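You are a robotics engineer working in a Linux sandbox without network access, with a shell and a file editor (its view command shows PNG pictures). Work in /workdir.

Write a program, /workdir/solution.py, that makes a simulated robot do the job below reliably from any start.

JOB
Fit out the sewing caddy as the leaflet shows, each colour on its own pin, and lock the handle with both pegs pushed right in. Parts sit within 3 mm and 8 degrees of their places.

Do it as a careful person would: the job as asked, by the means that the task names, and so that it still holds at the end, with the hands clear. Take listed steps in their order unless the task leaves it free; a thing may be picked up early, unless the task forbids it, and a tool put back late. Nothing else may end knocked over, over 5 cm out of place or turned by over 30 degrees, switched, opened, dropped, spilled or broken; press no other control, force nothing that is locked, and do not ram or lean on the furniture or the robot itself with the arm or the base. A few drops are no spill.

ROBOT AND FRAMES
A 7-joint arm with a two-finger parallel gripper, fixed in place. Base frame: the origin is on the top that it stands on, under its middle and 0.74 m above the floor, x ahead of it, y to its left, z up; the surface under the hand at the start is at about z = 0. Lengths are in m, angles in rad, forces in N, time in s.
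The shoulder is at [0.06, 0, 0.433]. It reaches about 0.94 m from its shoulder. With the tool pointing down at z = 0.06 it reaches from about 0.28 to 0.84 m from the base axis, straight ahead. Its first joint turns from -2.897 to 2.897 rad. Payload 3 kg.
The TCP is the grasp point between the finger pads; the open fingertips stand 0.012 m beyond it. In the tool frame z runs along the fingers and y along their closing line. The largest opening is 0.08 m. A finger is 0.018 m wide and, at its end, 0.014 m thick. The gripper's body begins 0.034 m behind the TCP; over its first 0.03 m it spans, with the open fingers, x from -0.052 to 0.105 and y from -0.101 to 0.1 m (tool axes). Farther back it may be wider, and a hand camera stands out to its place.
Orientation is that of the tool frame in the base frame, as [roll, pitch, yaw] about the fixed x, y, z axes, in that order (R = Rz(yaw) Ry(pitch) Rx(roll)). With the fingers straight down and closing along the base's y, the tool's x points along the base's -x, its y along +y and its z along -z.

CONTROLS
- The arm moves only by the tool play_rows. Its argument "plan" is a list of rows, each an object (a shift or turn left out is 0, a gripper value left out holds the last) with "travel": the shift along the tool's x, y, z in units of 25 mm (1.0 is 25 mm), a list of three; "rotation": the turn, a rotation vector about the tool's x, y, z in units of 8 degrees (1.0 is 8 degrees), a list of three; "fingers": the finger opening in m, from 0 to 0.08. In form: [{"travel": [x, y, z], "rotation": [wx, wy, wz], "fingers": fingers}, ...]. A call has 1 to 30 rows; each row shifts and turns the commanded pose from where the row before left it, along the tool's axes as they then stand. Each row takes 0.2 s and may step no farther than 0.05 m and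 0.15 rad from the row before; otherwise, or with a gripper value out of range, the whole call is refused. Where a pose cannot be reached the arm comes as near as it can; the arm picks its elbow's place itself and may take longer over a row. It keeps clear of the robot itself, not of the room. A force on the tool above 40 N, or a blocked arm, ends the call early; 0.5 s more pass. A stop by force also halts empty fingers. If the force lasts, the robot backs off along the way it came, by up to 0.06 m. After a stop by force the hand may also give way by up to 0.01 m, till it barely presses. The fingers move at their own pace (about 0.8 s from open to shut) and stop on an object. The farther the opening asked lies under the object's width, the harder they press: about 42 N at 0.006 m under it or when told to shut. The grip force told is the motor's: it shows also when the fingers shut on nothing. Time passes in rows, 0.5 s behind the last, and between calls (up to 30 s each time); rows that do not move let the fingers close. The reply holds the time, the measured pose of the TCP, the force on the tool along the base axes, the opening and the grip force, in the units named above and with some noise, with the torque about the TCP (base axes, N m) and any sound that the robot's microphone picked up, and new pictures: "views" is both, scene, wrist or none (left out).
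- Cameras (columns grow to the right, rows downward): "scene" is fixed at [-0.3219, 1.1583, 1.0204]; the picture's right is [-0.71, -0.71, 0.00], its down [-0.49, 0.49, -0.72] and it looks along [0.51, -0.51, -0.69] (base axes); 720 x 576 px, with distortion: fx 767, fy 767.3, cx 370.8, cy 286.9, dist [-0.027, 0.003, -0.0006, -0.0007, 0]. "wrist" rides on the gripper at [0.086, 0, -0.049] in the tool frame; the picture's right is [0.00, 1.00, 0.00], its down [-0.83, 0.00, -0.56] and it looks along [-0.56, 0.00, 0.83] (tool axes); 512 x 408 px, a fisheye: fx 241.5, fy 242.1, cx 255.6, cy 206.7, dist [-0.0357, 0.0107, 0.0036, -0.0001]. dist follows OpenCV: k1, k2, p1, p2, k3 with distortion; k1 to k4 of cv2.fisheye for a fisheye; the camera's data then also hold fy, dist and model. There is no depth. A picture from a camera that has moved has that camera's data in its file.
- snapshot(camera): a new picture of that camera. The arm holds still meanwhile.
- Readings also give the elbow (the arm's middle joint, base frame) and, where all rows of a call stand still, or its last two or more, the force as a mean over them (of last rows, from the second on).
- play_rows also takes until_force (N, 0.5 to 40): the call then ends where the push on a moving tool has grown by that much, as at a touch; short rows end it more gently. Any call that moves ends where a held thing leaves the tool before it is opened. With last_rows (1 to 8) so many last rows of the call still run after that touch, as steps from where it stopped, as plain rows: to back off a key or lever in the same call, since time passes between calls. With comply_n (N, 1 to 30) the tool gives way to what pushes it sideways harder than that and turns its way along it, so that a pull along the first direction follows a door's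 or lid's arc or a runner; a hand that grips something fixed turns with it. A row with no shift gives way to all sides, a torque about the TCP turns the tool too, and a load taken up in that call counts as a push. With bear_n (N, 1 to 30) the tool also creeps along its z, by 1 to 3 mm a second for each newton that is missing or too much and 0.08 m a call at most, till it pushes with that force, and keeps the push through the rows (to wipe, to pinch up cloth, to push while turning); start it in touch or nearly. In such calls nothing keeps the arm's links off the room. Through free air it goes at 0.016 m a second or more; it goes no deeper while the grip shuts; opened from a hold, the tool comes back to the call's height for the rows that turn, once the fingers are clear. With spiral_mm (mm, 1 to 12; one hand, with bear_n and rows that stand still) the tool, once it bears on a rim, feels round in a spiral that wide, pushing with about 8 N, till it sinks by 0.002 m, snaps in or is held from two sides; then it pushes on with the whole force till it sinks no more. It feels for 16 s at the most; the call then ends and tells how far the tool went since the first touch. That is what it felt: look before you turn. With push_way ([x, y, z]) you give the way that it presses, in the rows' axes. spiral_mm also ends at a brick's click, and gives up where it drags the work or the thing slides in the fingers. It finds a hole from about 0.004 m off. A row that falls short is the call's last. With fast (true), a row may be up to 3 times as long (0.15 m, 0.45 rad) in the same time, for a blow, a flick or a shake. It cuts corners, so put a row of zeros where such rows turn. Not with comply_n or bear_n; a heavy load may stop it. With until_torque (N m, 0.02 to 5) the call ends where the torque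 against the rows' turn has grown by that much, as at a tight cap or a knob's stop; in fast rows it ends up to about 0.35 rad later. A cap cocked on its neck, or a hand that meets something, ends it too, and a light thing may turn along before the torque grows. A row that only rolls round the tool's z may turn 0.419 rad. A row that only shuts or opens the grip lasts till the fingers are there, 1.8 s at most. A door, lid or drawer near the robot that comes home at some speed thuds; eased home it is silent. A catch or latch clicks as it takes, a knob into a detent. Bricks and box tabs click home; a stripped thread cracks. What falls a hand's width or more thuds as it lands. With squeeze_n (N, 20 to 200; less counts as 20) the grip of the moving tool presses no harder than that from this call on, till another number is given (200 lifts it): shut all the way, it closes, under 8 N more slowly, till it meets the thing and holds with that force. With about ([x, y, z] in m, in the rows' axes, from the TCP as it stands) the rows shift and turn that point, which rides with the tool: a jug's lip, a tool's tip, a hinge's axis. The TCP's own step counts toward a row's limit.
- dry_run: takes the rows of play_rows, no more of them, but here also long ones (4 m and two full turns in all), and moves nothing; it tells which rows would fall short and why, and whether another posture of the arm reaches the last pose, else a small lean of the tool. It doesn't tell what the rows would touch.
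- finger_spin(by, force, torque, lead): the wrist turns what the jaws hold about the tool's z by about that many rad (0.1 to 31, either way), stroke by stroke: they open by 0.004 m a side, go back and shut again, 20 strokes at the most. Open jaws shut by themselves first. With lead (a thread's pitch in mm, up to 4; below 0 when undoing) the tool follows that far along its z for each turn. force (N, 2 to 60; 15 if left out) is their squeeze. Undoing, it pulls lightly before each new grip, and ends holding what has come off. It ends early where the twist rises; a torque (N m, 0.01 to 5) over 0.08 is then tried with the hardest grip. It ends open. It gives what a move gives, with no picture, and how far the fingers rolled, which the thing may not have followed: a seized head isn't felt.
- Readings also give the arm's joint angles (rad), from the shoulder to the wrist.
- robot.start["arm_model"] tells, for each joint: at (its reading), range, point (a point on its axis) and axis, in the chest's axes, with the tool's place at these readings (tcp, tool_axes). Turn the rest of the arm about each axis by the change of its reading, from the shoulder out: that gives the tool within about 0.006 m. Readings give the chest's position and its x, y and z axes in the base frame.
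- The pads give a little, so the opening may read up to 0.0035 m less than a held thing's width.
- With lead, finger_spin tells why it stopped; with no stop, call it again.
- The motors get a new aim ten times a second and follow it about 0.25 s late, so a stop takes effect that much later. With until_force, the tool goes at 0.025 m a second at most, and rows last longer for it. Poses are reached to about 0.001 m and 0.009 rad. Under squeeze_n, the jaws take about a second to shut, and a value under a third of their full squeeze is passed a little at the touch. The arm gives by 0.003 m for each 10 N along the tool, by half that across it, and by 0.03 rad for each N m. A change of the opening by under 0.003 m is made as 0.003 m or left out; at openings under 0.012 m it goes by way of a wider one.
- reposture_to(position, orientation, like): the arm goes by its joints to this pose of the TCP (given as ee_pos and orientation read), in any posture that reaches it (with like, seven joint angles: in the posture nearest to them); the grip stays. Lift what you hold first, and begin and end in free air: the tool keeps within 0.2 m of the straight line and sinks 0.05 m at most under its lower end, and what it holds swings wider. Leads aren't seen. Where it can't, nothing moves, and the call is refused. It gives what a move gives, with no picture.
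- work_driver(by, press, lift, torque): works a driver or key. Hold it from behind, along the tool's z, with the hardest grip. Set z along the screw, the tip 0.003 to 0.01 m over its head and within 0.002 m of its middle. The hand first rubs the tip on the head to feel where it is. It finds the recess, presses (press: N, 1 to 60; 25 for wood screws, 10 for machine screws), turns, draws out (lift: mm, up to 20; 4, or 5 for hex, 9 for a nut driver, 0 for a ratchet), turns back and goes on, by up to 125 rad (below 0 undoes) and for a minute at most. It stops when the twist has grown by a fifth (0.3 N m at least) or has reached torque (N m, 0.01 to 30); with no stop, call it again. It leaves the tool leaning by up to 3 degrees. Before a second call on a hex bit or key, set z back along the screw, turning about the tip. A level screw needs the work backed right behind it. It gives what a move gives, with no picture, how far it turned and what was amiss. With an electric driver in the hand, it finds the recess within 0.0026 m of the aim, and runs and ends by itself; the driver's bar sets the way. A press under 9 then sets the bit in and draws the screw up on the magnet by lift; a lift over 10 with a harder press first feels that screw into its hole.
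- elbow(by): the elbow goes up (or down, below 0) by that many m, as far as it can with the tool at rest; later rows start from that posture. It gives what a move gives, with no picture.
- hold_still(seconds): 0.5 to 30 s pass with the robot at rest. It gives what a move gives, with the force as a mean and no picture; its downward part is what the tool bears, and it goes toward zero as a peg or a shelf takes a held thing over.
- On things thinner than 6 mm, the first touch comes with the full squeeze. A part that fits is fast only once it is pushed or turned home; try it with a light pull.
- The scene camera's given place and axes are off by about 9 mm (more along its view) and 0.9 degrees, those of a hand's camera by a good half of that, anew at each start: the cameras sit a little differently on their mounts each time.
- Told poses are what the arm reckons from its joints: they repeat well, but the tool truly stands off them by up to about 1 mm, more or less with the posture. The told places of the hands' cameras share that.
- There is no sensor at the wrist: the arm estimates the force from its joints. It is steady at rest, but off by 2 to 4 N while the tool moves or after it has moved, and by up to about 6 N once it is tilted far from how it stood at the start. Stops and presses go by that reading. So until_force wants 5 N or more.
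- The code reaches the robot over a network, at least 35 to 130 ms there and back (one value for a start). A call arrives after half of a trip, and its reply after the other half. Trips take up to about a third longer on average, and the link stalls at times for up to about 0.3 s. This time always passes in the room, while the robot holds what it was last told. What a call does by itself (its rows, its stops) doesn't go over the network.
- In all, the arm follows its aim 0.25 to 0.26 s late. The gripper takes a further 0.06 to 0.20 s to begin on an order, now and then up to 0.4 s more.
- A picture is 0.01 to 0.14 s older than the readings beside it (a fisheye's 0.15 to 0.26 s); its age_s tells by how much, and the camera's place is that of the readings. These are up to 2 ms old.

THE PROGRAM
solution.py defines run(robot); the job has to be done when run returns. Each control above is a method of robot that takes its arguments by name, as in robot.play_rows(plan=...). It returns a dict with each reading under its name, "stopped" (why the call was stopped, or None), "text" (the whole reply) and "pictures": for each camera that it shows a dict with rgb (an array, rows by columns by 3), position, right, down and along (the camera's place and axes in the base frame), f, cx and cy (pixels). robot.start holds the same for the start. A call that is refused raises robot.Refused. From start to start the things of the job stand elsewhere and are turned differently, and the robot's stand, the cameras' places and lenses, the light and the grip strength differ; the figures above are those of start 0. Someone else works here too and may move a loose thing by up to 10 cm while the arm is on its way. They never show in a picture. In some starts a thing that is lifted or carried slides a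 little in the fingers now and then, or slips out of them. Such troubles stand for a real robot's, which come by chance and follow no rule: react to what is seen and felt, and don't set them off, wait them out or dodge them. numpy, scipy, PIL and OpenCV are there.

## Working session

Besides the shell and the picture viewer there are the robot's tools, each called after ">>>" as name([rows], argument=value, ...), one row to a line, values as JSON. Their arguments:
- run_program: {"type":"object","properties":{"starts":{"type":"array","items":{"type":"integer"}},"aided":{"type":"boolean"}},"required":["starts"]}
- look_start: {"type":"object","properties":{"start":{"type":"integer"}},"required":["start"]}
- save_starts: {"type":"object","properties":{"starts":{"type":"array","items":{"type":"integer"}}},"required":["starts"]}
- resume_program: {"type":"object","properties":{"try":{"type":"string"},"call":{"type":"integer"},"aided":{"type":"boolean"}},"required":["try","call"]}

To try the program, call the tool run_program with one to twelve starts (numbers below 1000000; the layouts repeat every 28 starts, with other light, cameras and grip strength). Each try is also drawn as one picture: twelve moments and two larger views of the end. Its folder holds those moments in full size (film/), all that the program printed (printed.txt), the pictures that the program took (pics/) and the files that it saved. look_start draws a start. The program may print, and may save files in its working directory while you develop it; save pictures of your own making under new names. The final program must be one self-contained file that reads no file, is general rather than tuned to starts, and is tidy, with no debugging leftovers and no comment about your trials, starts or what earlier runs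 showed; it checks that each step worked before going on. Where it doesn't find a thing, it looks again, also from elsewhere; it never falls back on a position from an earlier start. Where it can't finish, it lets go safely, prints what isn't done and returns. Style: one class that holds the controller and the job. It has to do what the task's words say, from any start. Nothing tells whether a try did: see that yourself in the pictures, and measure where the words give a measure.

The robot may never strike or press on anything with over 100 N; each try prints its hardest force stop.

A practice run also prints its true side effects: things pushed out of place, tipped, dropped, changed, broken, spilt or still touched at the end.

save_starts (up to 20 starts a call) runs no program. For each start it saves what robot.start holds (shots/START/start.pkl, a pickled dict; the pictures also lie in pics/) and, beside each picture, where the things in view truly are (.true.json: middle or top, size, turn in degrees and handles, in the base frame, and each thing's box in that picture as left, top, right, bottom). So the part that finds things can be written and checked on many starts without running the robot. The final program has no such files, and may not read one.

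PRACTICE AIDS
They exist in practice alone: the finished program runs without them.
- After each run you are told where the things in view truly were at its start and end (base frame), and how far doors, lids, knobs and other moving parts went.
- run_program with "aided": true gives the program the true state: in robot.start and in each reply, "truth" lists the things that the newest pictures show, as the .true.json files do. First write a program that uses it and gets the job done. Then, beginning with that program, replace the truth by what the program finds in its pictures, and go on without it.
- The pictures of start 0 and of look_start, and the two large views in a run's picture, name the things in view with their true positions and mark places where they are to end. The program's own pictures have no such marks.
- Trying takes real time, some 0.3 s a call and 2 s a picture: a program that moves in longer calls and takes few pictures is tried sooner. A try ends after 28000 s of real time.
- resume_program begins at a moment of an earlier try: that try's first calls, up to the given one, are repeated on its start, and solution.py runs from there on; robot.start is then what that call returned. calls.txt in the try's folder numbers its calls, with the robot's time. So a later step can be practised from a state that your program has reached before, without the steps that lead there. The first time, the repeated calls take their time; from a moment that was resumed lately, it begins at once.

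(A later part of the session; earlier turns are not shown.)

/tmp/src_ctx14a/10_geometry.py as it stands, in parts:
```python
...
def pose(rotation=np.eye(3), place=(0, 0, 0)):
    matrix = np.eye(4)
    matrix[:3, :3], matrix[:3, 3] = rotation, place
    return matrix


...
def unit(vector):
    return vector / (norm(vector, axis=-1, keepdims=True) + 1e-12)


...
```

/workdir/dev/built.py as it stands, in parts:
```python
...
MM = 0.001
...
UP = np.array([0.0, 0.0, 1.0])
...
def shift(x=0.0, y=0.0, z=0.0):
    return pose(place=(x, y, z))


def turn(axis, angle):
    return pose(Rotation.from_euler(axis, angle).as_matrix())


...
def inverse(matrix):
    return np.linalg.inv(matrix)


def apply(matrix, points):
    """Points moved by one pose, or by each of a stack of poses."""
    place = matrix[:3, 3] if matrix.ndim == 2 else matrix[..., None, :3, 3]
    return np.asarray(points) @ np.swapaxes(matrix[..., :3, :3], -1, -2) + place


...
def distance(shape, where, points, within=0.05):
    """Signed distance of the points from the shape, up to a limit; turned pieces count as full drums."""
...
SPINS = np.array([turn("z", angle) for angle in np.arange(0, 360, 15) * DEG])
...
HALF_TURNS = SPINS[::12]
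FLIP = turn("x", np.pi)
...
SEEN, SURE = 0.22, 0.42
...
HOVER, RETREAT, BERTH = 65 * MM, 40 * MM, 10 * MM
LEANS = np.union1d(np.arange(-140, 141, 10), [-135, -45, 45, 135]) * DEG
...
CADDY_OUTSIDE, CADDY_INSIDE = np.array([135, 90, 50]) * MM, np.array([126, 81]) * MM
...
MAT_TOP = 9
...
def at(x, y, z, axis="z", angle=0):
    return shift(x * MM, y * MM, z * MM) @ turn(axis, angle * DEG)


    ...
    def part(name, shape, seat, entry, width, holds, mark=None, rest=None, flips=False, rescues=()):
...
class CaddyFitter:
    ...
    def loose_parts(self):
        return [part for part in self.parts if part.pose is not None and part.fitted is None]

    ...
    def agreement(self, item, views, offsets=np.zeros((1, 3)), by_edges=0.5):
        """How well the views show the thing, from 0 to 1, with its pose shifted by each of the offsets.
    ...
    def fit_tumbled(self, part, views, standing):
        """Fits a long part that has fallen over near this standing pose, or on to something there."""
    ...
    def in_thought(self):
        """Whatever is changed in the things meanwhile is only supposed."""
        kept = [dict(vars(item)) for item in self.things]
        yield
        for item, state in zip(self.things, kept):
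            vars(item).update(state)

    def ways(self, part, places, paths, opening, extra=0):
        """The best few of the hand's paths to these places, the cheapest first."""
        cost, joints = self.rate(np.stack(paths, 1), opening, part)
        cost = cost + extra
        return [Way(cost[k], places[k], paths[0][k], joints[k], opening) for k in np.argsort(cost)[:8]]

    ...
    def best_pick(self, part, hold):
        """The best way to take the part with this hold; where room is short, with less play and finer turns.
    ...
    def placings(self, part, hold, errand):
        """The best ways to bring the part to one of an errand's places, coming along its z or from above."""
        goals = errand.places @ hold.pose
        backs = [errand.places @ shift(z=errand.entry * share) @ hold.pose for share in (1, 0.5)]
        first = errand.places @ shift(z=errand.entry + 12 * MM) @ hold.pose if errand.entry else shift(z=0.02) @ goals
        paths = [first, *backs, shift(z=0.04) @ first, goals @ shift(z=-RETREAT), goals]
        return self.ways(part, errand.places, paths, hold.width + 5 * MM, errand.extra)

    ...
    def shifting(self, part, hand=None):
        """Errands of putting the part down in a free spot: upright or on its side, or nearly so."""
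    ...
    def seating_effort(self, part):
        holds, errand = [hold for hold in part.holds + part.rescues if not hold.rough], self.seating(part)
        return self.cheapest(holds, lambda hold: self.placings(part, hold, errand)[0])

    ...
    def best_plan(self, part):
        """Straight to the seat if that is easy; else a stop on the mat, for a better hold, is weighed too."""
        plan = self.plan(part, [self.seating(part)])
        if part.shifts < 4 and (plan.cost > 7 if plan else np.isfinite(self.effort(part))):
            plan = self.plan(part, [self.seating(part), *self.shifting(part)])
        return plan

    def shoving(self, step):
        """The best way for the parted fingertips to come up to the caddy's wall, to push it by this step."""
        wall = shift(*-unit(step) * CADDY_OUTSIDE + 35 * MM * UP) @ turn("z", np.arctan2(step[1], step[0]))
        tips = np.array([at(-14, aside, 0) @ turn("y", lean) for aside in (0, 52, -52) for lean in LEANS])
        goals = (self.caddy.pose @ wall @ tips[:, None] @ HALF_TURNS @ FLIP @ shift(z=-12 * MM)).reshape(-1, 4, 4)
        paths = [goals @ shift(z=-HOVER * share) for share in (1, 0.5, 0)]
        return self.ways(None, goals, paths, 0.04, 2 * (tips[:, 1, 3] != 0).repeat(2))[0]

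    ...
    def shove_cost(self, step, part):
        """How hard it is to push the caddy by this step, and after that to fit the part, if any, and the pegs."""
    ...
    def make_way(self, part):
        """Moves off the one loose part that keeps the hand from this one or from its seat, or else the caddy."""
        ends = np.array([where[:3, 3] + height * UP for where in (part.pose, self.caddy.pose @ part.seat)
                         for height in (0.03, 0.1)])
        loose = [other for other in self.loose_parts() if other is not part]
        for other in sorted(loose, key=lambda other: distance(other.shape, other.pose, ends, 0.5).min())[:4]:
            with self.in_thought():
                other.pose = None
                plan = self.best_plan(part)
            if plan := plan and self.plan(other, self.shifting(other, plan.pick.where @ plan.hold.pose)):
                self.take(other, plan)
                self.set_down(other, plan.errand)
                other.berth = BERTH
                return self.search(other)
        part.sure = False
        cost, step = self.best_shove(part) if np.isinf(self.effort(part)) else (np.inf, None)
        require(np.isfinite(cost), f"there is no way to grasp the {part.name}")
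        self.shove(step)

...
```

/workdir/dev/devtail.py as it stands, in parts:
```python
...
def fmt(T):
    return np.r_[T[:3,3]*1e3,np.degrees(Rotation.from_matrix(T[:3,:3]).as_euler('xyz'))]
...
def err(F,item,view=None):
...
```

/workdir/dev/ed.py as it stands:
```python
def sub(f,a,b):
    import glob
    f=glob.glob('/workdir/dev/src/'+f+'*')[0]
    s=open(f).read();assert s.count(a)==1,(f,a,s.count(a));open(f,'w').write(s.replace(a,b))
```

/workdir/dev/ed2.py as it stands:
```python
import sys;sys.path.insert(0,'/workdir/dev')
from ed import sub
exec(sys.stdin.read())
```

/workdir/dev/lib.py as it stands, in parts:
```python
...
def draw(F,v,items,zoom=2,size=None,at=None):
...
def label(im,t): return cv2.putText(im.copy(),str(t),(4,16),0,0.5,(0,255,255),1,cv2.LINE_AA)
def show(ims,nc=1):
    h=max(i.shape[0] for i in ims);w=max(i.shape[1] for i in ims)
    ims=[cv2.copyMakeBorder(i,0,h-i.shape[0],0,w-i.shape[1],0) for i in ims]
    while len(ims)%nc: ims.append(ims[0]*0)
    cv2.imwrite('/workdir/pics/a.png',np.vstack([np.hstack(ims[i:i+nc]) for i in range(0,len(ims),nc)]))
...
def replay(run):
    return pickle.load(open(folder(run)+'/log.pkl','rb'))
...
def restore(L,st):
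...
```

```bash
cd /workdir; cut -c1-190 runs/057_start1005/trace.txt | grep -v "^      [a-z]* [a-z]* 0\.[0-9]* err" | head -170
```

```text
    caddy err[ 0.1 -1.   0.5] tilt 0/0 dyaw -0.0 s0
    found s1 cpu 85
      pincushion 0.53 err[-0.3 -0.8  0.3] tilt 0/0
      thimble 0.39 err[-0.2 -1.  -0. ] tilt 0/0
      bobbin 0.40 err[-0.3 -1.1  0.3] tilt 0/0
      handle 0.50 err[ 0.  -1.5 -0.4] tilt 1/0 dyaw -0.3
      peg 0.40 err[-427.6   24.3   -7.7] tilt 90/4
      peg 0.39 err[ 0.  -0.6  0.6] tilt 94/4
== room #35 t64 s2
  -> cpu 7
== long divider #35 t64 s3
  plan long divider cpu 1 cost 4.7 hold [ 95.   0.  35. 180.   0.   0.] pick cost 2.7 tilt 7 errand 0.0
  take long divider #35 t64 s4
    track long divider  0.56 err[ 0.4 -0.9  0.8] tilt 1/0 dyaw -0.1 s5
      #43 play_rows stopped in row 12: the held thing left the tool; the commanded pose is  F [-0.5, 0.1, -2.2]
    LOSE long divider slipped out of the fingers #43 t109 s6
  recover #43 t109
== long divider #45 t113 s7
  search long divider #45 t113 s8
    found s9 cpu 3
  plan long divider cpu 1 cost 2.8 hold [ 95.   0.  35. 180.   0.   0.] pick cost 0.5 tilt 3 errand 0.0
  take long divider #58 t139 s10
    track long divider  0.32 err[12.5 11.9 -3.8] tilt 2/43 dyaw 1.1 s11
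    LOSE long divider did not come between the fingers #65 t159 s12
  recover #65 t159
== long divider #67 t163 s13
  search long divider #67 t163 s14
    found s15 cpu 29
  plan long divider cpu 3 None
  make_way long divider #81 t188 s16
  plan long divider cpu 3 None
  plan long divider cpu 3 None
  plan long divider cpu 3 None
  plan long divider cpu 3 None
    shove_cost [45.  0.  0.] inf cpu 0
    shove_cost [ 0. 45.  0.] 15.8 cpu 24
    shove_cost [-45.   0.   0.] inf cpu 0
    shove_cost [ -0. -45.   0.] inf cpu 7
  shove [ 0. 45.  0.] #81 t188 [ -23.4 -160.7    9.3   -0.1   -0.    95.9] s17
    caddy err[ 0.3 -0.2  0.7] tilt 2/2 dyaw 0.0 s18
   -> [ -62.7 -170.4    5.5   -0.    -2.1   96. ]
  -> False cpu 123
== long divider #101 t267 s19
  search long divider #101 t267 s20
    found s21 cpu 29
  plan long divider cpu 1 None
  plan long divider cpu 2 cost 23.9 hold [60.  6. 16. 72.  0.  0.] pick cost 4.0 tilt 7 errand 7.0
  take long divider #114 t296 s22
    track long divider  0.66 err[ 0.5 -0.1  1. ] tilt 114/115 dyaw -0.1 s23
      #122 play_rows stopped in row 6: the held thing left the tool; the commanded pose is   F [-0.3, -0.7, -2.9]
    LOSE long divider slipped out of the fingers #122 t343 s24
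  recover #122 t343
== long divider #124 t348 s25
  search long divider #124 t348 s26
    found s27 cpu 26
  plan long divider cpu 1 None
  plan long divider cpu 3 cost 21.0 hold [-60. -12.  18. -90.   0.   0.] pick cost 2.9 tilt 1 errand 7.0
  take long divider #138 t379 s28
    track long divider  0.69 err[-0.4 -1.6  0.5] tilt 91/90 dyaw -0.2 s29
    width 34.7 force 26.2
  set_down long divider #146 t430 s30
      #147 play_rows stopped in row 3: the held thing left the tool; the commanded pose is   F [0.8, -0.2, -1.3]
    LOSE long divider slipped out of the fingers #147 t434 s31
  recover #147 t434
== long divider #149 t439 s32
  search long divider #149 t439 s33
    found s34 cpu 28
  plan long divider cpu 1 None
  make_way long divider #162 t468 s35
  plan long divider cpu 2 None
  plan long divider cpu 1 None
  plan long divider cpu 2 None
  plan long divider cpu 1 None
    shove_cost [25.7  0.   0. ] inf cpu 5
    shove_cost [0.  4.4 0. ] inf cpu 0
    shove_cost [-14.6   0.    0. ] inf cpu 5
    shove_cost [ -0.  -84.6   0. ] inf cpu 5
    FAIL there is no way to grasp the long divider
  recover #162 t468
== long divider #162 t468 s36
  search long divider #162 t468 s37
    found s38 cpu 1
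  plan long divider cpu 1 None
  make_way long divider #175 t525 s39
  plan long divider cpu 1 None
  plan long divider cpu 1 None
  plan long divider cpu 1 None
  plan long divider cpu 1 None
    shove_cost [25.7  0.   0. ] inf cpu 8
    shove_cost [0.  4.4 0. ] inf cpu 0
    shove_cost [-14.6   0.    0. ] inf cpu 6
    shove_cost [ -0.  -84.6   0. ] 29.0 cpu 27
  shove [ -0.  -84.6   0. ] #175 t525 [ -62.7 -170.4    5.5   -0.    -2.1   96. ] s40
    caddy err[ 0.1 -0.4  0.6] tilt 2/2 dyaw 0.2 s41
   -> [  17.6 -167.2    5.4   -0.    -2.1   96.2]
  -> False cpu 98
== long divider #196 t610 s42
  search long divider #196 t610 s43
    found s44 cpu 2
  plan long divider cpu 2 None
  make_way long divider #209 t644 s45
  plan long divider cpu 2 None
  plan long divider cpu 2 None
  plan long divider cpu 2 None
  plan long divider cpu 2 None
    shove_cost [30.9  0.   0. ] inf cpu 0
    shove_cost [ 0.  83.6  0. ] 30.6 cpu 29
    shove_cost [-9.4  0.   0. ] inf cpu 7
    shove_cost [-0.  -3.5  0. ] inf cpu 0
  shove [ 0.  83.6  0. ] #209 t644 [  17.6 -167.2    5.4   -0.    -2.1   96.2] s46
    caddy err[-0.5 -1.1  0.5] tilt 2/2 dyaw -0.1 s47
   -> [ -60.8 -177.4    5.3   -0.1   -2.2   95.9]
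  -> False cpu 105
== long divider #230 t732 s48
  search long divider #230 t732 s49
    found s50 cpu 2
  plan long divider cpu 2 None
  make_way long divider #243 t765 s51
  plan long divider cpu 1 None
  plan long divider cpu 2 None
  plan long divider cpu 2 None
  plan long divider cpu 1 None
    shove_cost [34.6  0.   0. ] inf cpu 6
    shove_cost [0.  4.1 0. ] inf cpu 0
    shove_cost [-9.7  0.   0. ] inf cpu 6
    shove_cost [ -0.  -82.1   0. ] inf cpu 6
    FAIL there is no way to grasp the long divider
  recover #243 t765
== long divider #243 t765 s52
  search long divider #243 t765 s53
    found s54 cpu 2
  plan long divider cpu 2 None
  make_way long divider #256 t823 s55
  plan long divider cpu 2 None
  plan long divider cpu 1 None
  plan long divider cpu 2 None
  plan long divider cpu 1 None
    shove_cost [34.6  0.   0. ] inf cpu 7
    shove_cost [0.  4.1 0. ] inf cpu 0
    shove_cost [-9.7  0.   0. ] inf cpu 6
    shove_cost [ -0.  -82.1   0. ] inf cpu 7
    FAIL there is no way to grasp the long divider
  recover #256 t823
== long divider #256 t823 s56
  search long divider #256 t823 s57
    found s58 cpu 2
  plan long divider cpu 1 None
  make_way long divider #269 t885 s59
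  plan long divider cpu 1 None
  plan long divider cpu 1 None
  plan long divider cpu 1 None
  plan long divider cpu 1 None
    shove_cost [34.6  0.   0. ] inf cpu 8
    shove_cost [0.  4.1 0. ] inf cpu 0
    shove_cost [-9.7  0.   0. ] inf cpu 9
    shove_cost [ -0.  -82.1   0. ] inf cpu 9
    FAIL there is no way to grasp the long divider
  recover #269 t885
== long divider #269 t885 s60
  search long divider #269 t885 s61
    found s62 cpu 2
  plan long divider cpu 1 None
  make_way long divider #282 t942 s63
  plan long divider cpu 1 None
  plan long divider cpu 1 None
  plan long divider cpu 2 None
  plan long divider cpu 1 None
    shove_cost [34.6  0.   0. ] inf cpu 7
    shove_cost [0.  4.1 0. ] inf cpu 0
    shove_cost [-9.7  0.   0. ] inf cpu 7
```

View /workdir/runs/057_start1005/film.png

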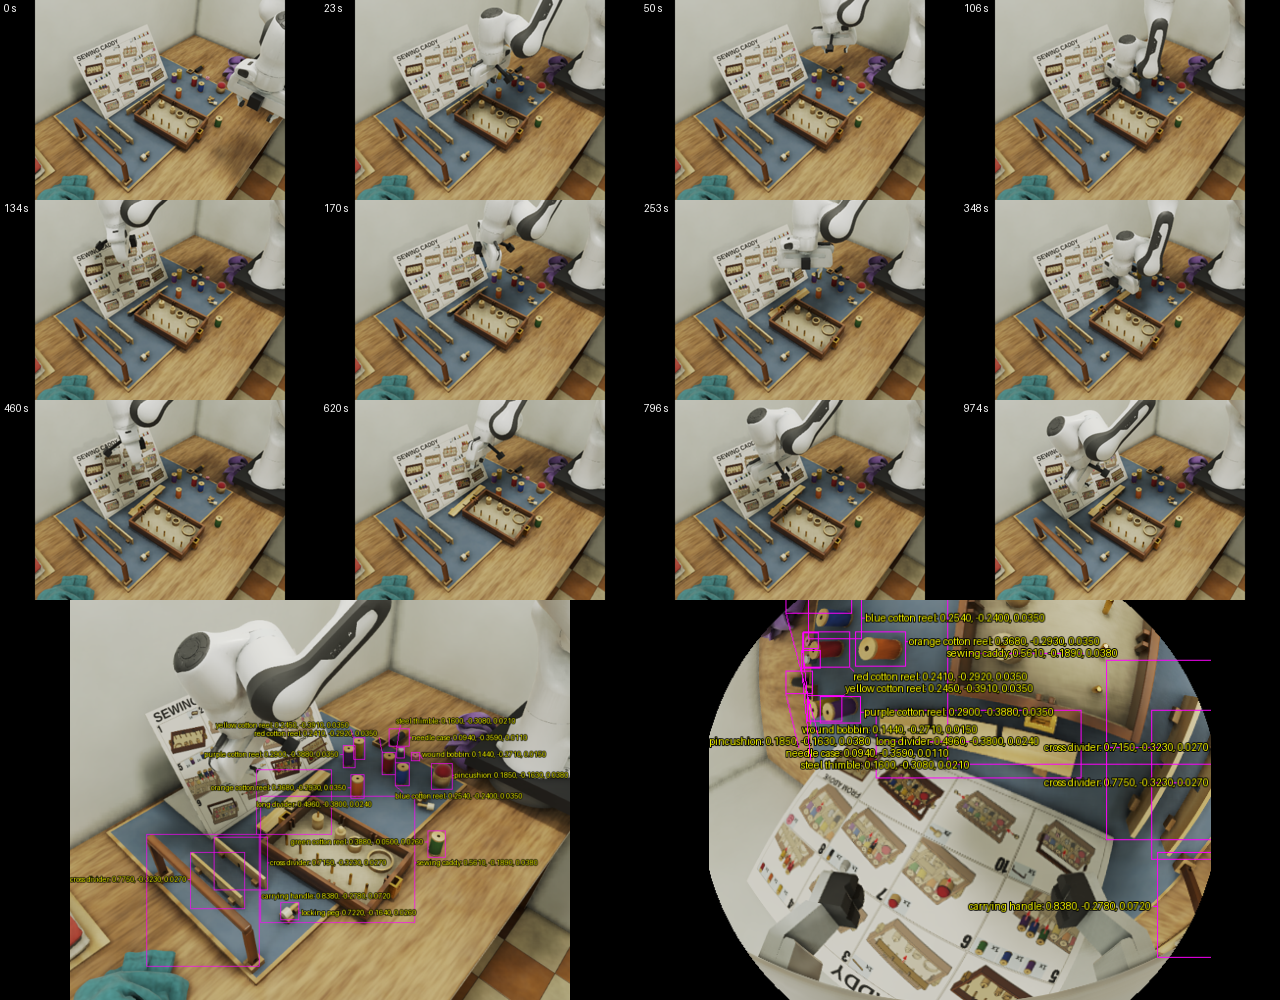

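```bash
cd /workdir/dev; grep -A1 -E "found s(9|15|21|27|34|38) " ../runs/057_start1005/trace.txt | grep long; cat > t144.py <<'E'
from lib import *
L,S=replay('057_1005');ims=[]
for k in (9,15,21,27,34):
    F,V,items=restore(L,S[k]);D=F.parts[0]
    print(k,len(V),'%.2f'%F.agreement(D,V)[0],fmt(inverse(F.mat.pose)@D.pose),err(F,D,V))
    ims+=[label(draw(F,v,[D],2,(384,300)),k) for v in V[:4]]
    if k==9:
        t=time.time();sc,w=F.fit_tumbled(D,V,shift(*apply(S[8]['things'][6]['last'],D.shape.middle)[:2],MAT_TOP*MM)@turn('z',np.arctan2(*S[8]['things'][6]['last'][1::-1,0])))
        D.pose=w;print(' tumbled %.2f'%sc,fmt(inverse(F.mat.pose)@w),err(F,D,V),time.time()-t)
        p=F.best_plan(D);print(p and (p.cost,fmt(p.hold.pose),p.hold.play,p.pick.cost,p.errand.cost))
show(ims,4)
E
OMP_NUM_THREADS=1 python t144.py
```

```text
      long divider 0.44 err[-0.5  5.9 -3.7] tilt 3/43 dyaw 1.2
      long divider 0.54 err[-0.6 -0.   0.3] tilt 44/46 dyaw 0.3
      long divider 0.65 err[-0.  -0.6  1.1] tilt 115/115 dyaw -0.1
      long divider 0.60 err[-0.1 -0.3  0.4] tilt 91/90 dyaw -0.1
      long divider 0.60 err[-0.6 -0.4  0.2] tilt 88/90 dyaw -0.4
      long divider 0.63 err[-0.6 -0.3  0.4] tilt 88/90 dyaw -0.5
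9 4 0.44 [ 2.22 -0.9  10.9   2.45 -0.23  1.22] err[-0.46  5.88 -3.69] tilt 3/43 dyaw 1.2
 tumbled 0.60 [ 1.85 16.84 19.84 41.49  0.   -0.11] err[-0.12 -0.7   0.75] tilt 42/43 dyaw -0.1 26.405654191970825
None
15 4 0.54 [ 1.37 17.76 20.   44.11  0.58 -0.64] err[-0.65 -0.02  0.35] tilt 44/46 dyaw 0.3
21 4 0.65 [ -0.23   9.14  27.17 114.66   0.    -0.12] err[-0.02 -0.59  1.08] tilt 115/115 dyaw -0.1
27 4 0.60 [-0.13  1.47 12.12 90.5  -0.12 -0.07] err[-0.14 -0.28  0.36] tilt 91/90 dyaw -0.1
34 4 0.60 [   1.92   29.42   23.28  -88.41    0.05 -172.4 ] err[-0.59 -0.38  0.22] tilt 88/90 dyaw -0.4
```

View /workdir/pics/a.png

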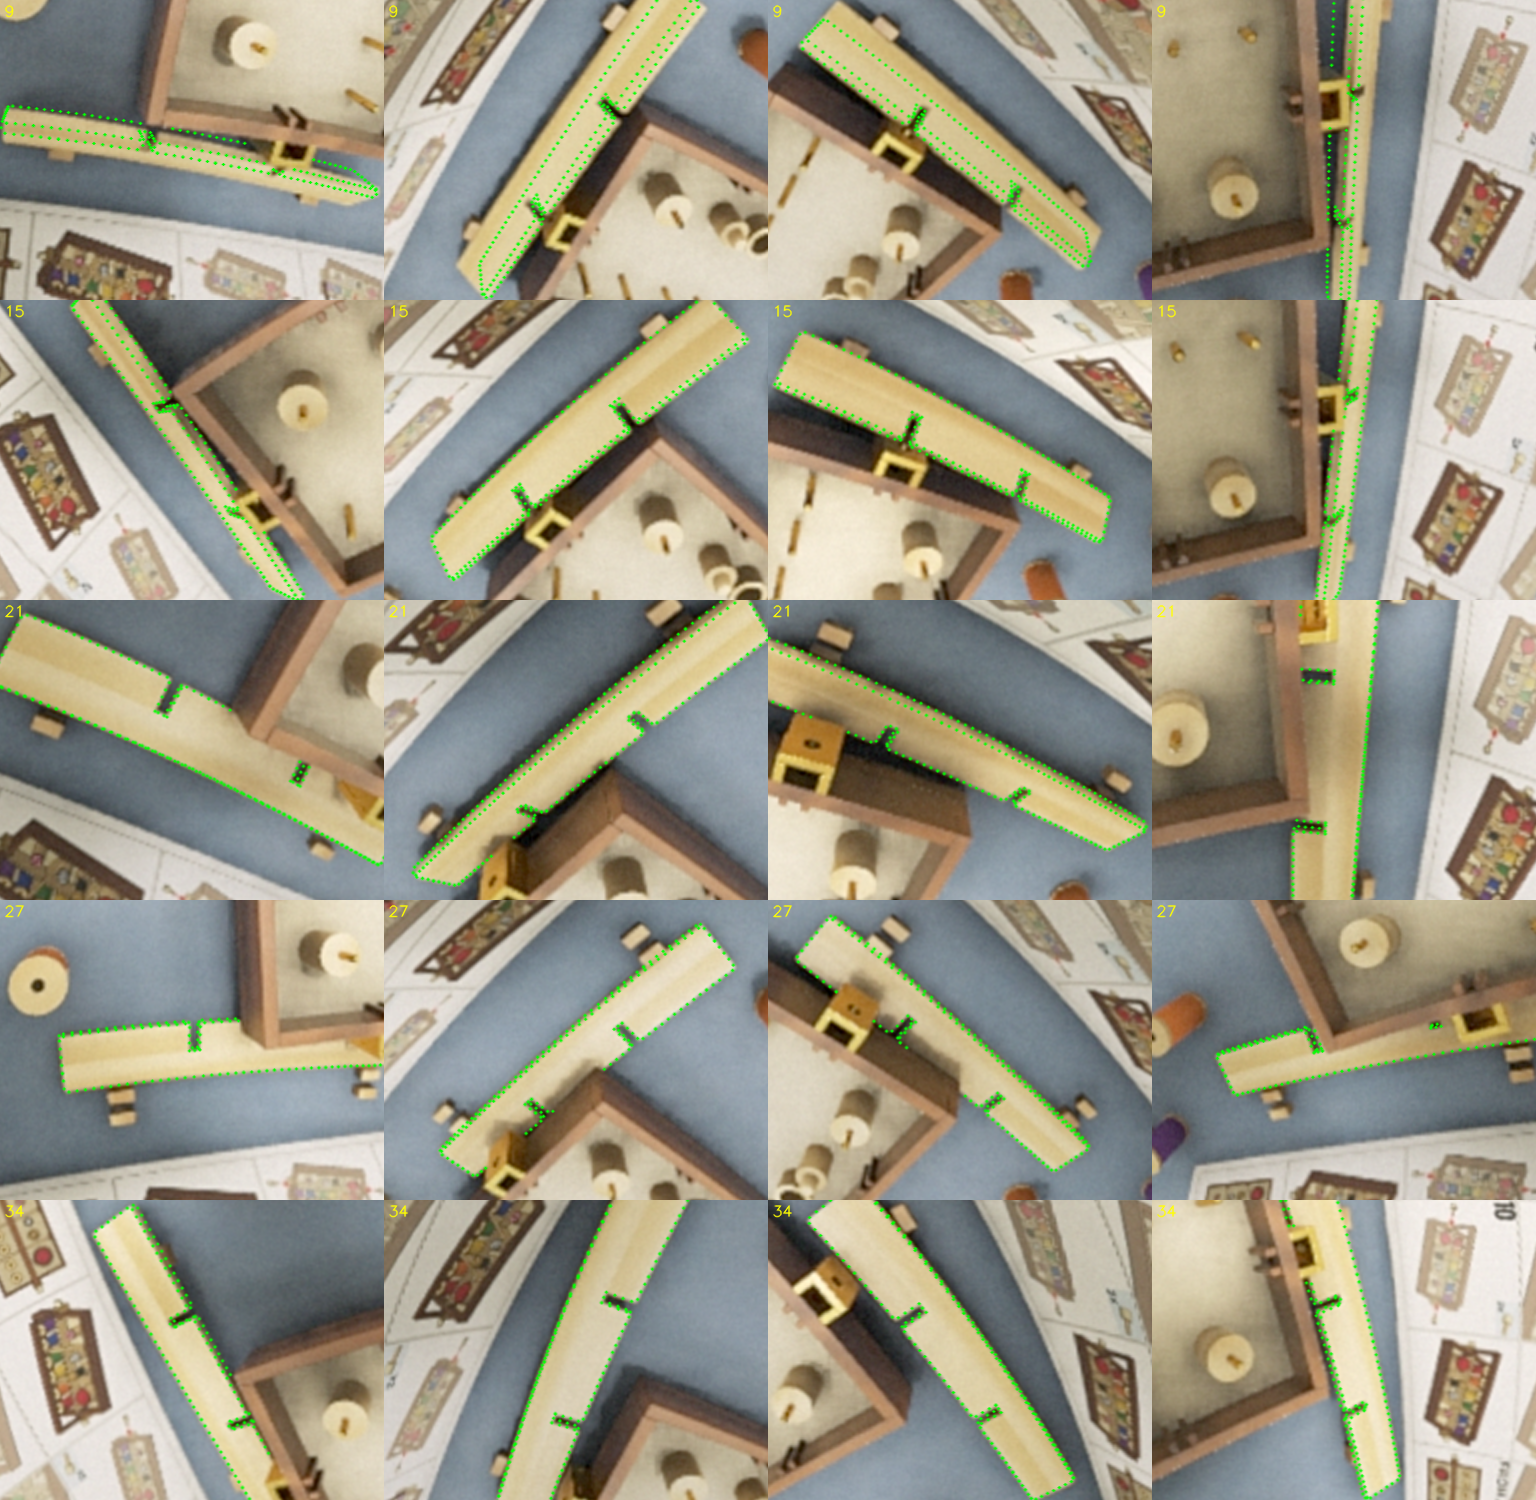

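```bash
cd /workdir/dev; python ed2.py <<'E'
sub('42_','''        if max(score for score, _ in fits) < SURE:
            fits.append(self.fit_tumbled(part, views, places[-1]))''','''        if part.lost or max(score for score, _ in fits) < SURE:
            fits.append(self.fit_tumbled(part, views, places[-1]))''')
sub('50_','''        """The best way for the parted fingertips to come up to the caddy's wall, to push it by this step."""
        wall = shift(*-unit(step) * CADDY_OUTSIDE + 35 * MM * UP) @ turn("z", np.arctan2(step[1], step[0]))
        tips = np.array([at(-14, aside, 0) @ turn("y", lean) for aside in (0, 52, -52) for lean in LEANS])
        goals = (self.caddy.pose @ wall @ tips[:, None] @ HALF_TURNS @ FLIP @ shift(z=-12 * MM)).reshape(-1, 4, 4)
        paths = [goals @ shift(z=-HOVER * share) for share in (1, 0.5, 0)]
        return self.ways(None, goals, paths, 0.04, 2 * (tips[:, 1, 3] != 0).repeat(2))[0]
''','''        """The best way for the parted fingertips to come up to a wall, outside or in, to push the caddy this step."""
        ahead, walls = turn("z", np.arctan2(step[1], step[0])), (-CADDY_OUTSIDE[:2], CADDY_INSIDE)
        tips = np.array([shift(*unit(step)[:2] * wall) @ ahead @ at(-14, aside, 35) @ turn("y", lean)
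                         for wall in walls for aside in (0, 52, -52) for lean in LEANS])
        goals = (self.caddy.pose @ tips[:, None] @ HALF_TURNS @ FLIP @ shift(z=-12 * MM)).reshape(-1, 4, 4)
        paths = [goals @ shift(z=-HOVER * share) for share in (1, 0.5, 0)]
        return self.ways(None, goals, paths, 0.04, np.repeat([0, 2, 2, 1, 3, 3], 2 * len(LEANS)))[0]
''')
E
grep -n "def shift" -A3 src/10_geometry.py; cat > t145.py <<'E'
from lib import *
L,S=replay('057_1005')
for k in map(int,sys.argv[1:]):
    F,V,items=restore(L,S[k]);D=F.parts[0];D.shifts=0
    if k>20:F.caddy.pose=S[15]['things'][4]['pose'];F.caddy.shoved=np.zeros(3)
    out=[]
    for step in SPINS[::6,:3,0]*.045:
        w=F.shoving(step);out.append('%s way %.1f at %s cost %.1f'%(step[:2]*1e3,w.cost,(apply(inverse(F.caddy.pose),w.where[:3,3])*1e3).round(),F.shove_cost(step,D)))
    print(k,*out,sep='\n  ',flush=True)
    F.caddy.pose=F.caddy.pose@shift(-.045);p=F.best_plan(D);print('  after -x:',p and (p.cost,fmt(p.hold.pose),p.hold.play,p.pick.cost,p.errand.cost),flush=True)
E
(OMP_NUM_THREADS=1 python t145.py 15 27 > /tmp/o1 2>&1 & OMP_NUM_THREADS=1 python t145.py 21 34 > /tmp/o2 2>&1; wait); cat /tmp/o1 /tmp/o2
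```

```text
14:def shift(x=0.0, y=0.0, z=0.0):
15-    return pose(place=(x, y, z))
16-
17-
15
  [45.  0.] way 0.1 at [-149.   -0.   47.] cost inf
  [ 0. 45.] way 0.1 at [  -0. -104.   47.] cost 13.2
  [-45.   0.] way 3.3 at [-114.    0.   47.] cost 15.1
  [ -0. -45.] way 0.1 at [  0. 104.  47.] cost inf
  after -x: (np.float64(3.589609063624679), array([-20.,   0.,  35., 180.,   0.,   0.]), np.float64(0.04124137722601562), np.float64(1.5895997355838238), 0)
27
  [45.  0.] way 0.1 at [-149.   -0.   47.] cost inf
  [ 0. 45.] way 0.1 at [  -0. -104.   47.] cost inf
  [-45.   0.] way 0.1 at [149.  -0.  47.] cost inf
  [ -0. -45.] way 0.1 at [  0. 104.  47.] cost inf
  after -x: None
21
  [45.  0.] way 0.1 at [-149.   -0.   47.] cost inf
  [ 0. 45.] way 0.1 at [  -0. -104.   47.] cost inf
  [-45.   0.] way 0.1 at [149.  -0.  47.] cost inf
  [ -0. -45.] way 0.1 at [  0. 104.  47.] cost inf
  after -x: None
34
  [45.  0.] way 0.1 at [-149.   -0.   47.] cost inf
  [ 0. 45.] way 0.1 at [  -0. -104.   47.] cost inf
  [-45.   0.] way 0.1 at [149.  -0.  47.] cost inf
  [ -0. -45.] way 0.1 at [  0. 104.  47.] cost 22.7
  after -x: None
```

```bash
cd /workdir/dev; cat > t146.py <<'E'
from lib import *
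L,S=replay('057_1005')
for k in map(int,sys.argv[1:]):
    for step in ((0,0),(-.045,0),(0,.045),(0,-.045),(-.032,.032)):
        F,V,items=restore(L,S[k]);D=F.parts[0];D.shifts=0
        F.caddy.pose=S[15]['things'][4]['pose']@shift(*step);out=[]
        for bare in (0,1):
            if bare:
                for p in F.parts[3:13]:p.pose=None
            best=min(((h.cost+F.best_pick(D,h).cost,i) for i,h in enumerate(D.rescues)))
            h=D.rescues[best[1]];out.append('%.1f %s'%(best[0],fmt(h.pose).round()[:4] if np.isfinite(best[0]) else ''))
        print(k,step,'seat %.1f'%F.seating_effort(D),out,flush=True)
E
(OMP_NUM_THREADS=1 python t146.py 27 > /tmp/o1 2>&1 & OMP_NUM_THREADS=1 python t146.py 21 34 > /tmp/o2 2>&1; wait); cat /tmp/o1 /tmp/o2
```

```text
27 (0, 0) seat 0.0 ['inf ', '5.8 [116.  12.  18.  90.]']
27 (-0.045, 0) seat 0.0 ['inf ', '5.8 [116.  12.  18.  90.]']
27 (0, 0.045) seat 0.0 ['5.7 [-60. -12.  18. -90.]', '5.7 [-60. -12.  18. -90.]']
27 (0, -0.045) seat 0.0 ['6.2 [-116.   12.   18.   90.]', '6.2 [-116.   12.   18.   90.]']
27 (-0.032, 0.032) seat 0.0 ['5.2 [60. 12. 18. 90.]', '5.2 [60. 12. 18. 90.]']
21 (0, 0) seat 0.0 ['inf ', '8.6 [116.   6.  16.  72.]']
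21 (-0.045, 0) seat 0.0 ['inf ', '8.6 [116.   6.  16.  72.]']
21 (0, 0.045) seat 0.0 ['8.7 [-60.  -6.  16. -72.]', '8.6 [116.   6.  16.  72.]']
21 (0, -0.045) seat 0.0 ['8.7 [-116.    6.   16.   72.]', '8.7 [-116.    6.   16.   72.]']
21 (-0.032, 0.032) seat 0.0 ['8.3 [60.  6. 16. 72.]', '8.3 [60.  6. 16. 72.]']
34 (0, 0) seat 0.0 ['inf ', 'inf ']
34 (-0.045, 0) seat 0.0 ['inf ', 'inf ']
34 (0, 0.045) seat 0.0 ['inf ', 'inf ']
34 (0, -0.045) seat 0.0 ['8.7 [-116.    8.   20.  102.]', '8.7 [-116.    8.   20.  102.]']
34 (-0.032, 0.032) seat 0.0 ['inf ', 'inf ']
```

```bash
cd /workdir/dev; python ed2.py <<'E'
sub('70_','''        """Moves off the one loose part that keeps the hand from this one or from its seat, or else the caddy."""
        ends = np.array([where[:3, 3] + height * UP for where in (part.pose, self.caddy.pose @ part.seat)
                         for height in (0.03, 0.1)])
        loose = [other for other in self.loose_parts() if other is not part]
        for other in sorted(loose, key=lambda other: distance(other.shape, other.pose, ends, 0.5).min())[:4]:
            with self.in_thought():
                other.pose = None
                plan = self.best_plan(part)
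            if plan := plan and self.plan(other, self.shifting(other, plan.pick.where @ plan.hold.pose)):
                self.take(other, plan)
                self.set_down(other, plan.errand)
                other.berth = BERTH
                return self.search(other)
''','''        """Moves off a loose part that keeps the hand from this one or from its seat, or else the caddy."""
        def nearest(others, points):
            return sorted(others, key=lambda other: distance(other.shape, other.pose, points, 0.5).min())

        ends = np.array([where[:3, 3] + height * UP for where in (part.pose, self.caddy.pose @ part.seat)
                         for height in (0.03, 0.1)])
        loose = nearest([other for other in self.loose_parts() if other is not part], ends)
        for group in [[other] for other in loose[:4]] + [loose] * (len(loose) > 1):
            with self.in_thought():
                for other in group:
                    other.pose = None
                plan = self.best_plan(part)
            if not plan:
                continue
            hand = plan.pick.where @ plan.hold.pose
            other = nearest(group, apply(hand, self.palm_points))[0]
            if plan := self.plan(other, self.shifting(other, hand)):
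                self.take(other, plan)
                self.set_down(other, plan.errand)
                other.berth = BERTH
                return self.search(other)
''')
E
cat > t147.py <<'E'
from lib import *
L,S=replay('057_1005')
class T(CaddyFitter):
    def take(F,p,plan):F.p=plan
    def set_down(F,p,e):
        w=F.placings(p,F.p.hold,e)[0];print('   move',p.name,(apply(inverse(F.mat.pose),p.pose[:3,3])*1e3).round(),'->',(apply(inverse(F.mat.pose),w.where[:3,3])*1e3).round());p.pose=w.where;p.shifts+=1
    def search(F,p):pass
    def shove(F,step):print('   shove',step*1e3);F.caddy.pose=F.caddy.pose@shift(*step);F.caddy.shoved=F.caddy.shoved+step
for k in map(int,sys.argv[1:]):
    F,V,items=restore(L,S[k]);D=F.parts[0];D.shifts=0;F.__class__=T
    F.caddy.pose=S[15]['things'][4]['pose'];F.caddy.shoved=np.zeros(3);print(k)
    for n in range(5):
        p=F.best_plan(D)
        if p:print('   plan',p.cost,fmt(p.hold.pose),p.hold.play,p.errand.cost,flush=True);break
        try:F.make_way(D)
        except RuntimeError as e:print('  ',e);break
E
(OMP_NUM_THREADS=1 python t147.py 15 34 > /tmp/o1 2>&1 & OMP_NUM_THREADS=1 python t147.py 21 27 > /tmp/o2 2>&1; wait); cat /tmp/o1 /tmp/o2
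```

```text
15
   shove [ 0. 45.  0.]
   plan 3.164872891026116 [ 60.   0.  35. 180.   0.   0.] 0.04124137722601562 0
34
   shove [ -0. -45.   0.]
   plan 20.45584920717699 [-116.      8.22   19.75  102.      0.      0.  ] 0 7
21
   move orange reel [132. -75.   9.] -> [-140. -225.    9.]
   plan 22.648300692293432 [-116.     -6.28   15.96  -72.      0.      0.  ] 0 7
27
   move orange reel [132. -75.   9.] -> [-140. -225.    9.]
   plan 18.708171559114675 [116.  12.  18.  90.   0.   0.] 0 7
```

```bash
cd /workdir/dev; python ed2.py <<'E'
sub('15_','ATTEMPTS = 12','ATTEMPTS = 16')
E
grep -l "^  shove " ../runs/0[45]*/trace.txt | xargs -I{} sh -c 'echo {}; grep -E "shove" {} | head -6' | head -60; cat > t148.py <<'E'
from lib import *
for run in sys.argv[1:]:
    L,S=replay(run);k=[k for k,s in enumerate(S) if s['tag']=='room'][0]
    F,V,items=restore(L,S[k]);F.leaflet.berth=BERTH
    for step in SPINS[::6,:3,0]*.045:
        w=F.shoving(step);print(run,'%s way %.1f at %s cost %.1f'%(step[:2]*1e3,w.cost,(apply(inverse(F.caddy.pose),w.where[:3,3])*1e3).round(),F.shove_cost(step,None)),flush=True)
E
(OMP_NUM_THREADS=1 python t148.py 048_348 > /tmp/o1 2>&1 & OMP_NUM_THREADS=1 python t148.py 048_376 > /tmp/o2 2>&1; wait); cat /tmp/o1 /tmp/o2
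```

```text
../runs/040_start230/trace.txt
  shove [ -0. -45.   0.] #50 t249 [ -34.4 -165.1    5.3   -0.1    2.2  -93.1] s6
../runs/047_start371/trace.txt
  shove [-45.   0.   0.] #544 t1329 [  -0.3 -139.5    9.5    0.1   -0.     0.1] s208
../runs/047_start376/trace.txt
  shove [ 0. 45.  0.] #784 t2086 [ -54.  -167.2    9.    -0.2    0.1  -76. ] s269
../runs/048_start315/trace.txt
    shove_cost [45.  0.  0.] inf cpu 12
    shove_cost [ 0. 45.  0.] 36.6 cpu 30
    shove_cost [-45.   0.   0.] 31.4 cpu 28
    shove_cost [ -0. -45.   0.] inf cpu 13
  shove [-45.   0.   0.] #515 t1258 [  -0.8 -139.6    9.1    0.    -0.     0.1] s207
    shove_cost [82.  0.  0.] inf cpu 12
../runs/048_start348/trace.txt
    shove_cost [45.  0.  0.] 14.8 cpu 15
    shove_cost [ 0. 45.  0.] 20.8 cpu 15
    shove_cost [-45.   0.   0.] inf cpu 0
    shove_cost [ -0. -45.   0.] inf cpu 0
  shove [45.  0.  0.] #35 t65 [ -54.9 -167.5    9.1   -0.1    0.   -76.3] s3
../runs/048_start376/trace.txt
    shove_cost [45.  0.  0.] 14.2 cpu 15
    shove_cost [ 0. 45.  0.] 21.5 cpu 16
    shove_cost [-45.   0.   0.] inf cpu 0
    shove_cost [ -0. -45.   0.] inf cpu 0
  shove [45.  0.  0.] #35 t68 [ -54.3 -168.1    9.    -0.     0.   -76.2] s3
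../runs/049_start343/trace.txt
    shove_cost [45.  0.  0.] inf cpu 0
    shove_cost [ 0. 45.  0.] inf cpu 0
    shove_cost [-45.   0.   0.] 28.8 cpu 21
    shove_cost [ -0. -45.   0.] inf cpu 4
  shove [-45.   0.   0.] #14 t137 [   0.2 -140.5    9.    -0.2   -0.    -0. ] s4
../runs/054_start1000/trace.txt
    shove_cost [45.  0.  0.] inf cpu 0
    shove_cost [ 0. 45.  0.] 17.7 cpu 38
    shove_cost [-45.   0.   0.] 15.4 cpu 33
    shove_cost [ -0. -45.   0.] 58.4 cpu 35
  shove [-45.   0.   0.] #80 t488 [  -0.1 -140.6    9.2   -0.1   -0.     0. ] s17
    shove_cost [87.1  0.   0. ] inf cpu 0
../runs/057_start1005/trace.txt
    shove_cost [45.  0.  0.] inf cpu 0
    shove_cost [ 0. 45.  0.] 15.8 cpu 24
    shove_cost [-45.   0.   0.] inf cpu 0
    shove_cost [ -0. -45.   0.] inf cpu 7
  shove [ 0. 45.  0.] #81 t188 [ -23.4 -160.7    9.3   -0.1   -0.    95.9] s17
    shove_cost [25.7  0.   0. ] inf cpu 5
048_348 [45.  0.] way 0.1 at [-149.   -0.   47.] cost 14.8
048_348 [ 0. 45.] way 0.1 at [  -0. -104.   47.] cost 20.8
048_348 [-45.   0.] way 0.1 at [149.  -0.  47.] cost inf
048_348 [ -0. -45.] way 0.1 at [  0. 104.  47.] cost inf
048_376 [45.  0.] way 0.1 at [-149.    0.   47.] cost 14.2
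048_376 [ 0. 45.] way 0.1 at [   0. -104.   47.] cost 21.5
048_376 [-45.   0.] way 0.1 at [149.   0.  47.] cost inf
048_376 [ -0. -45.] way 0.1 at [  0. 104.  47.] cost inf
```

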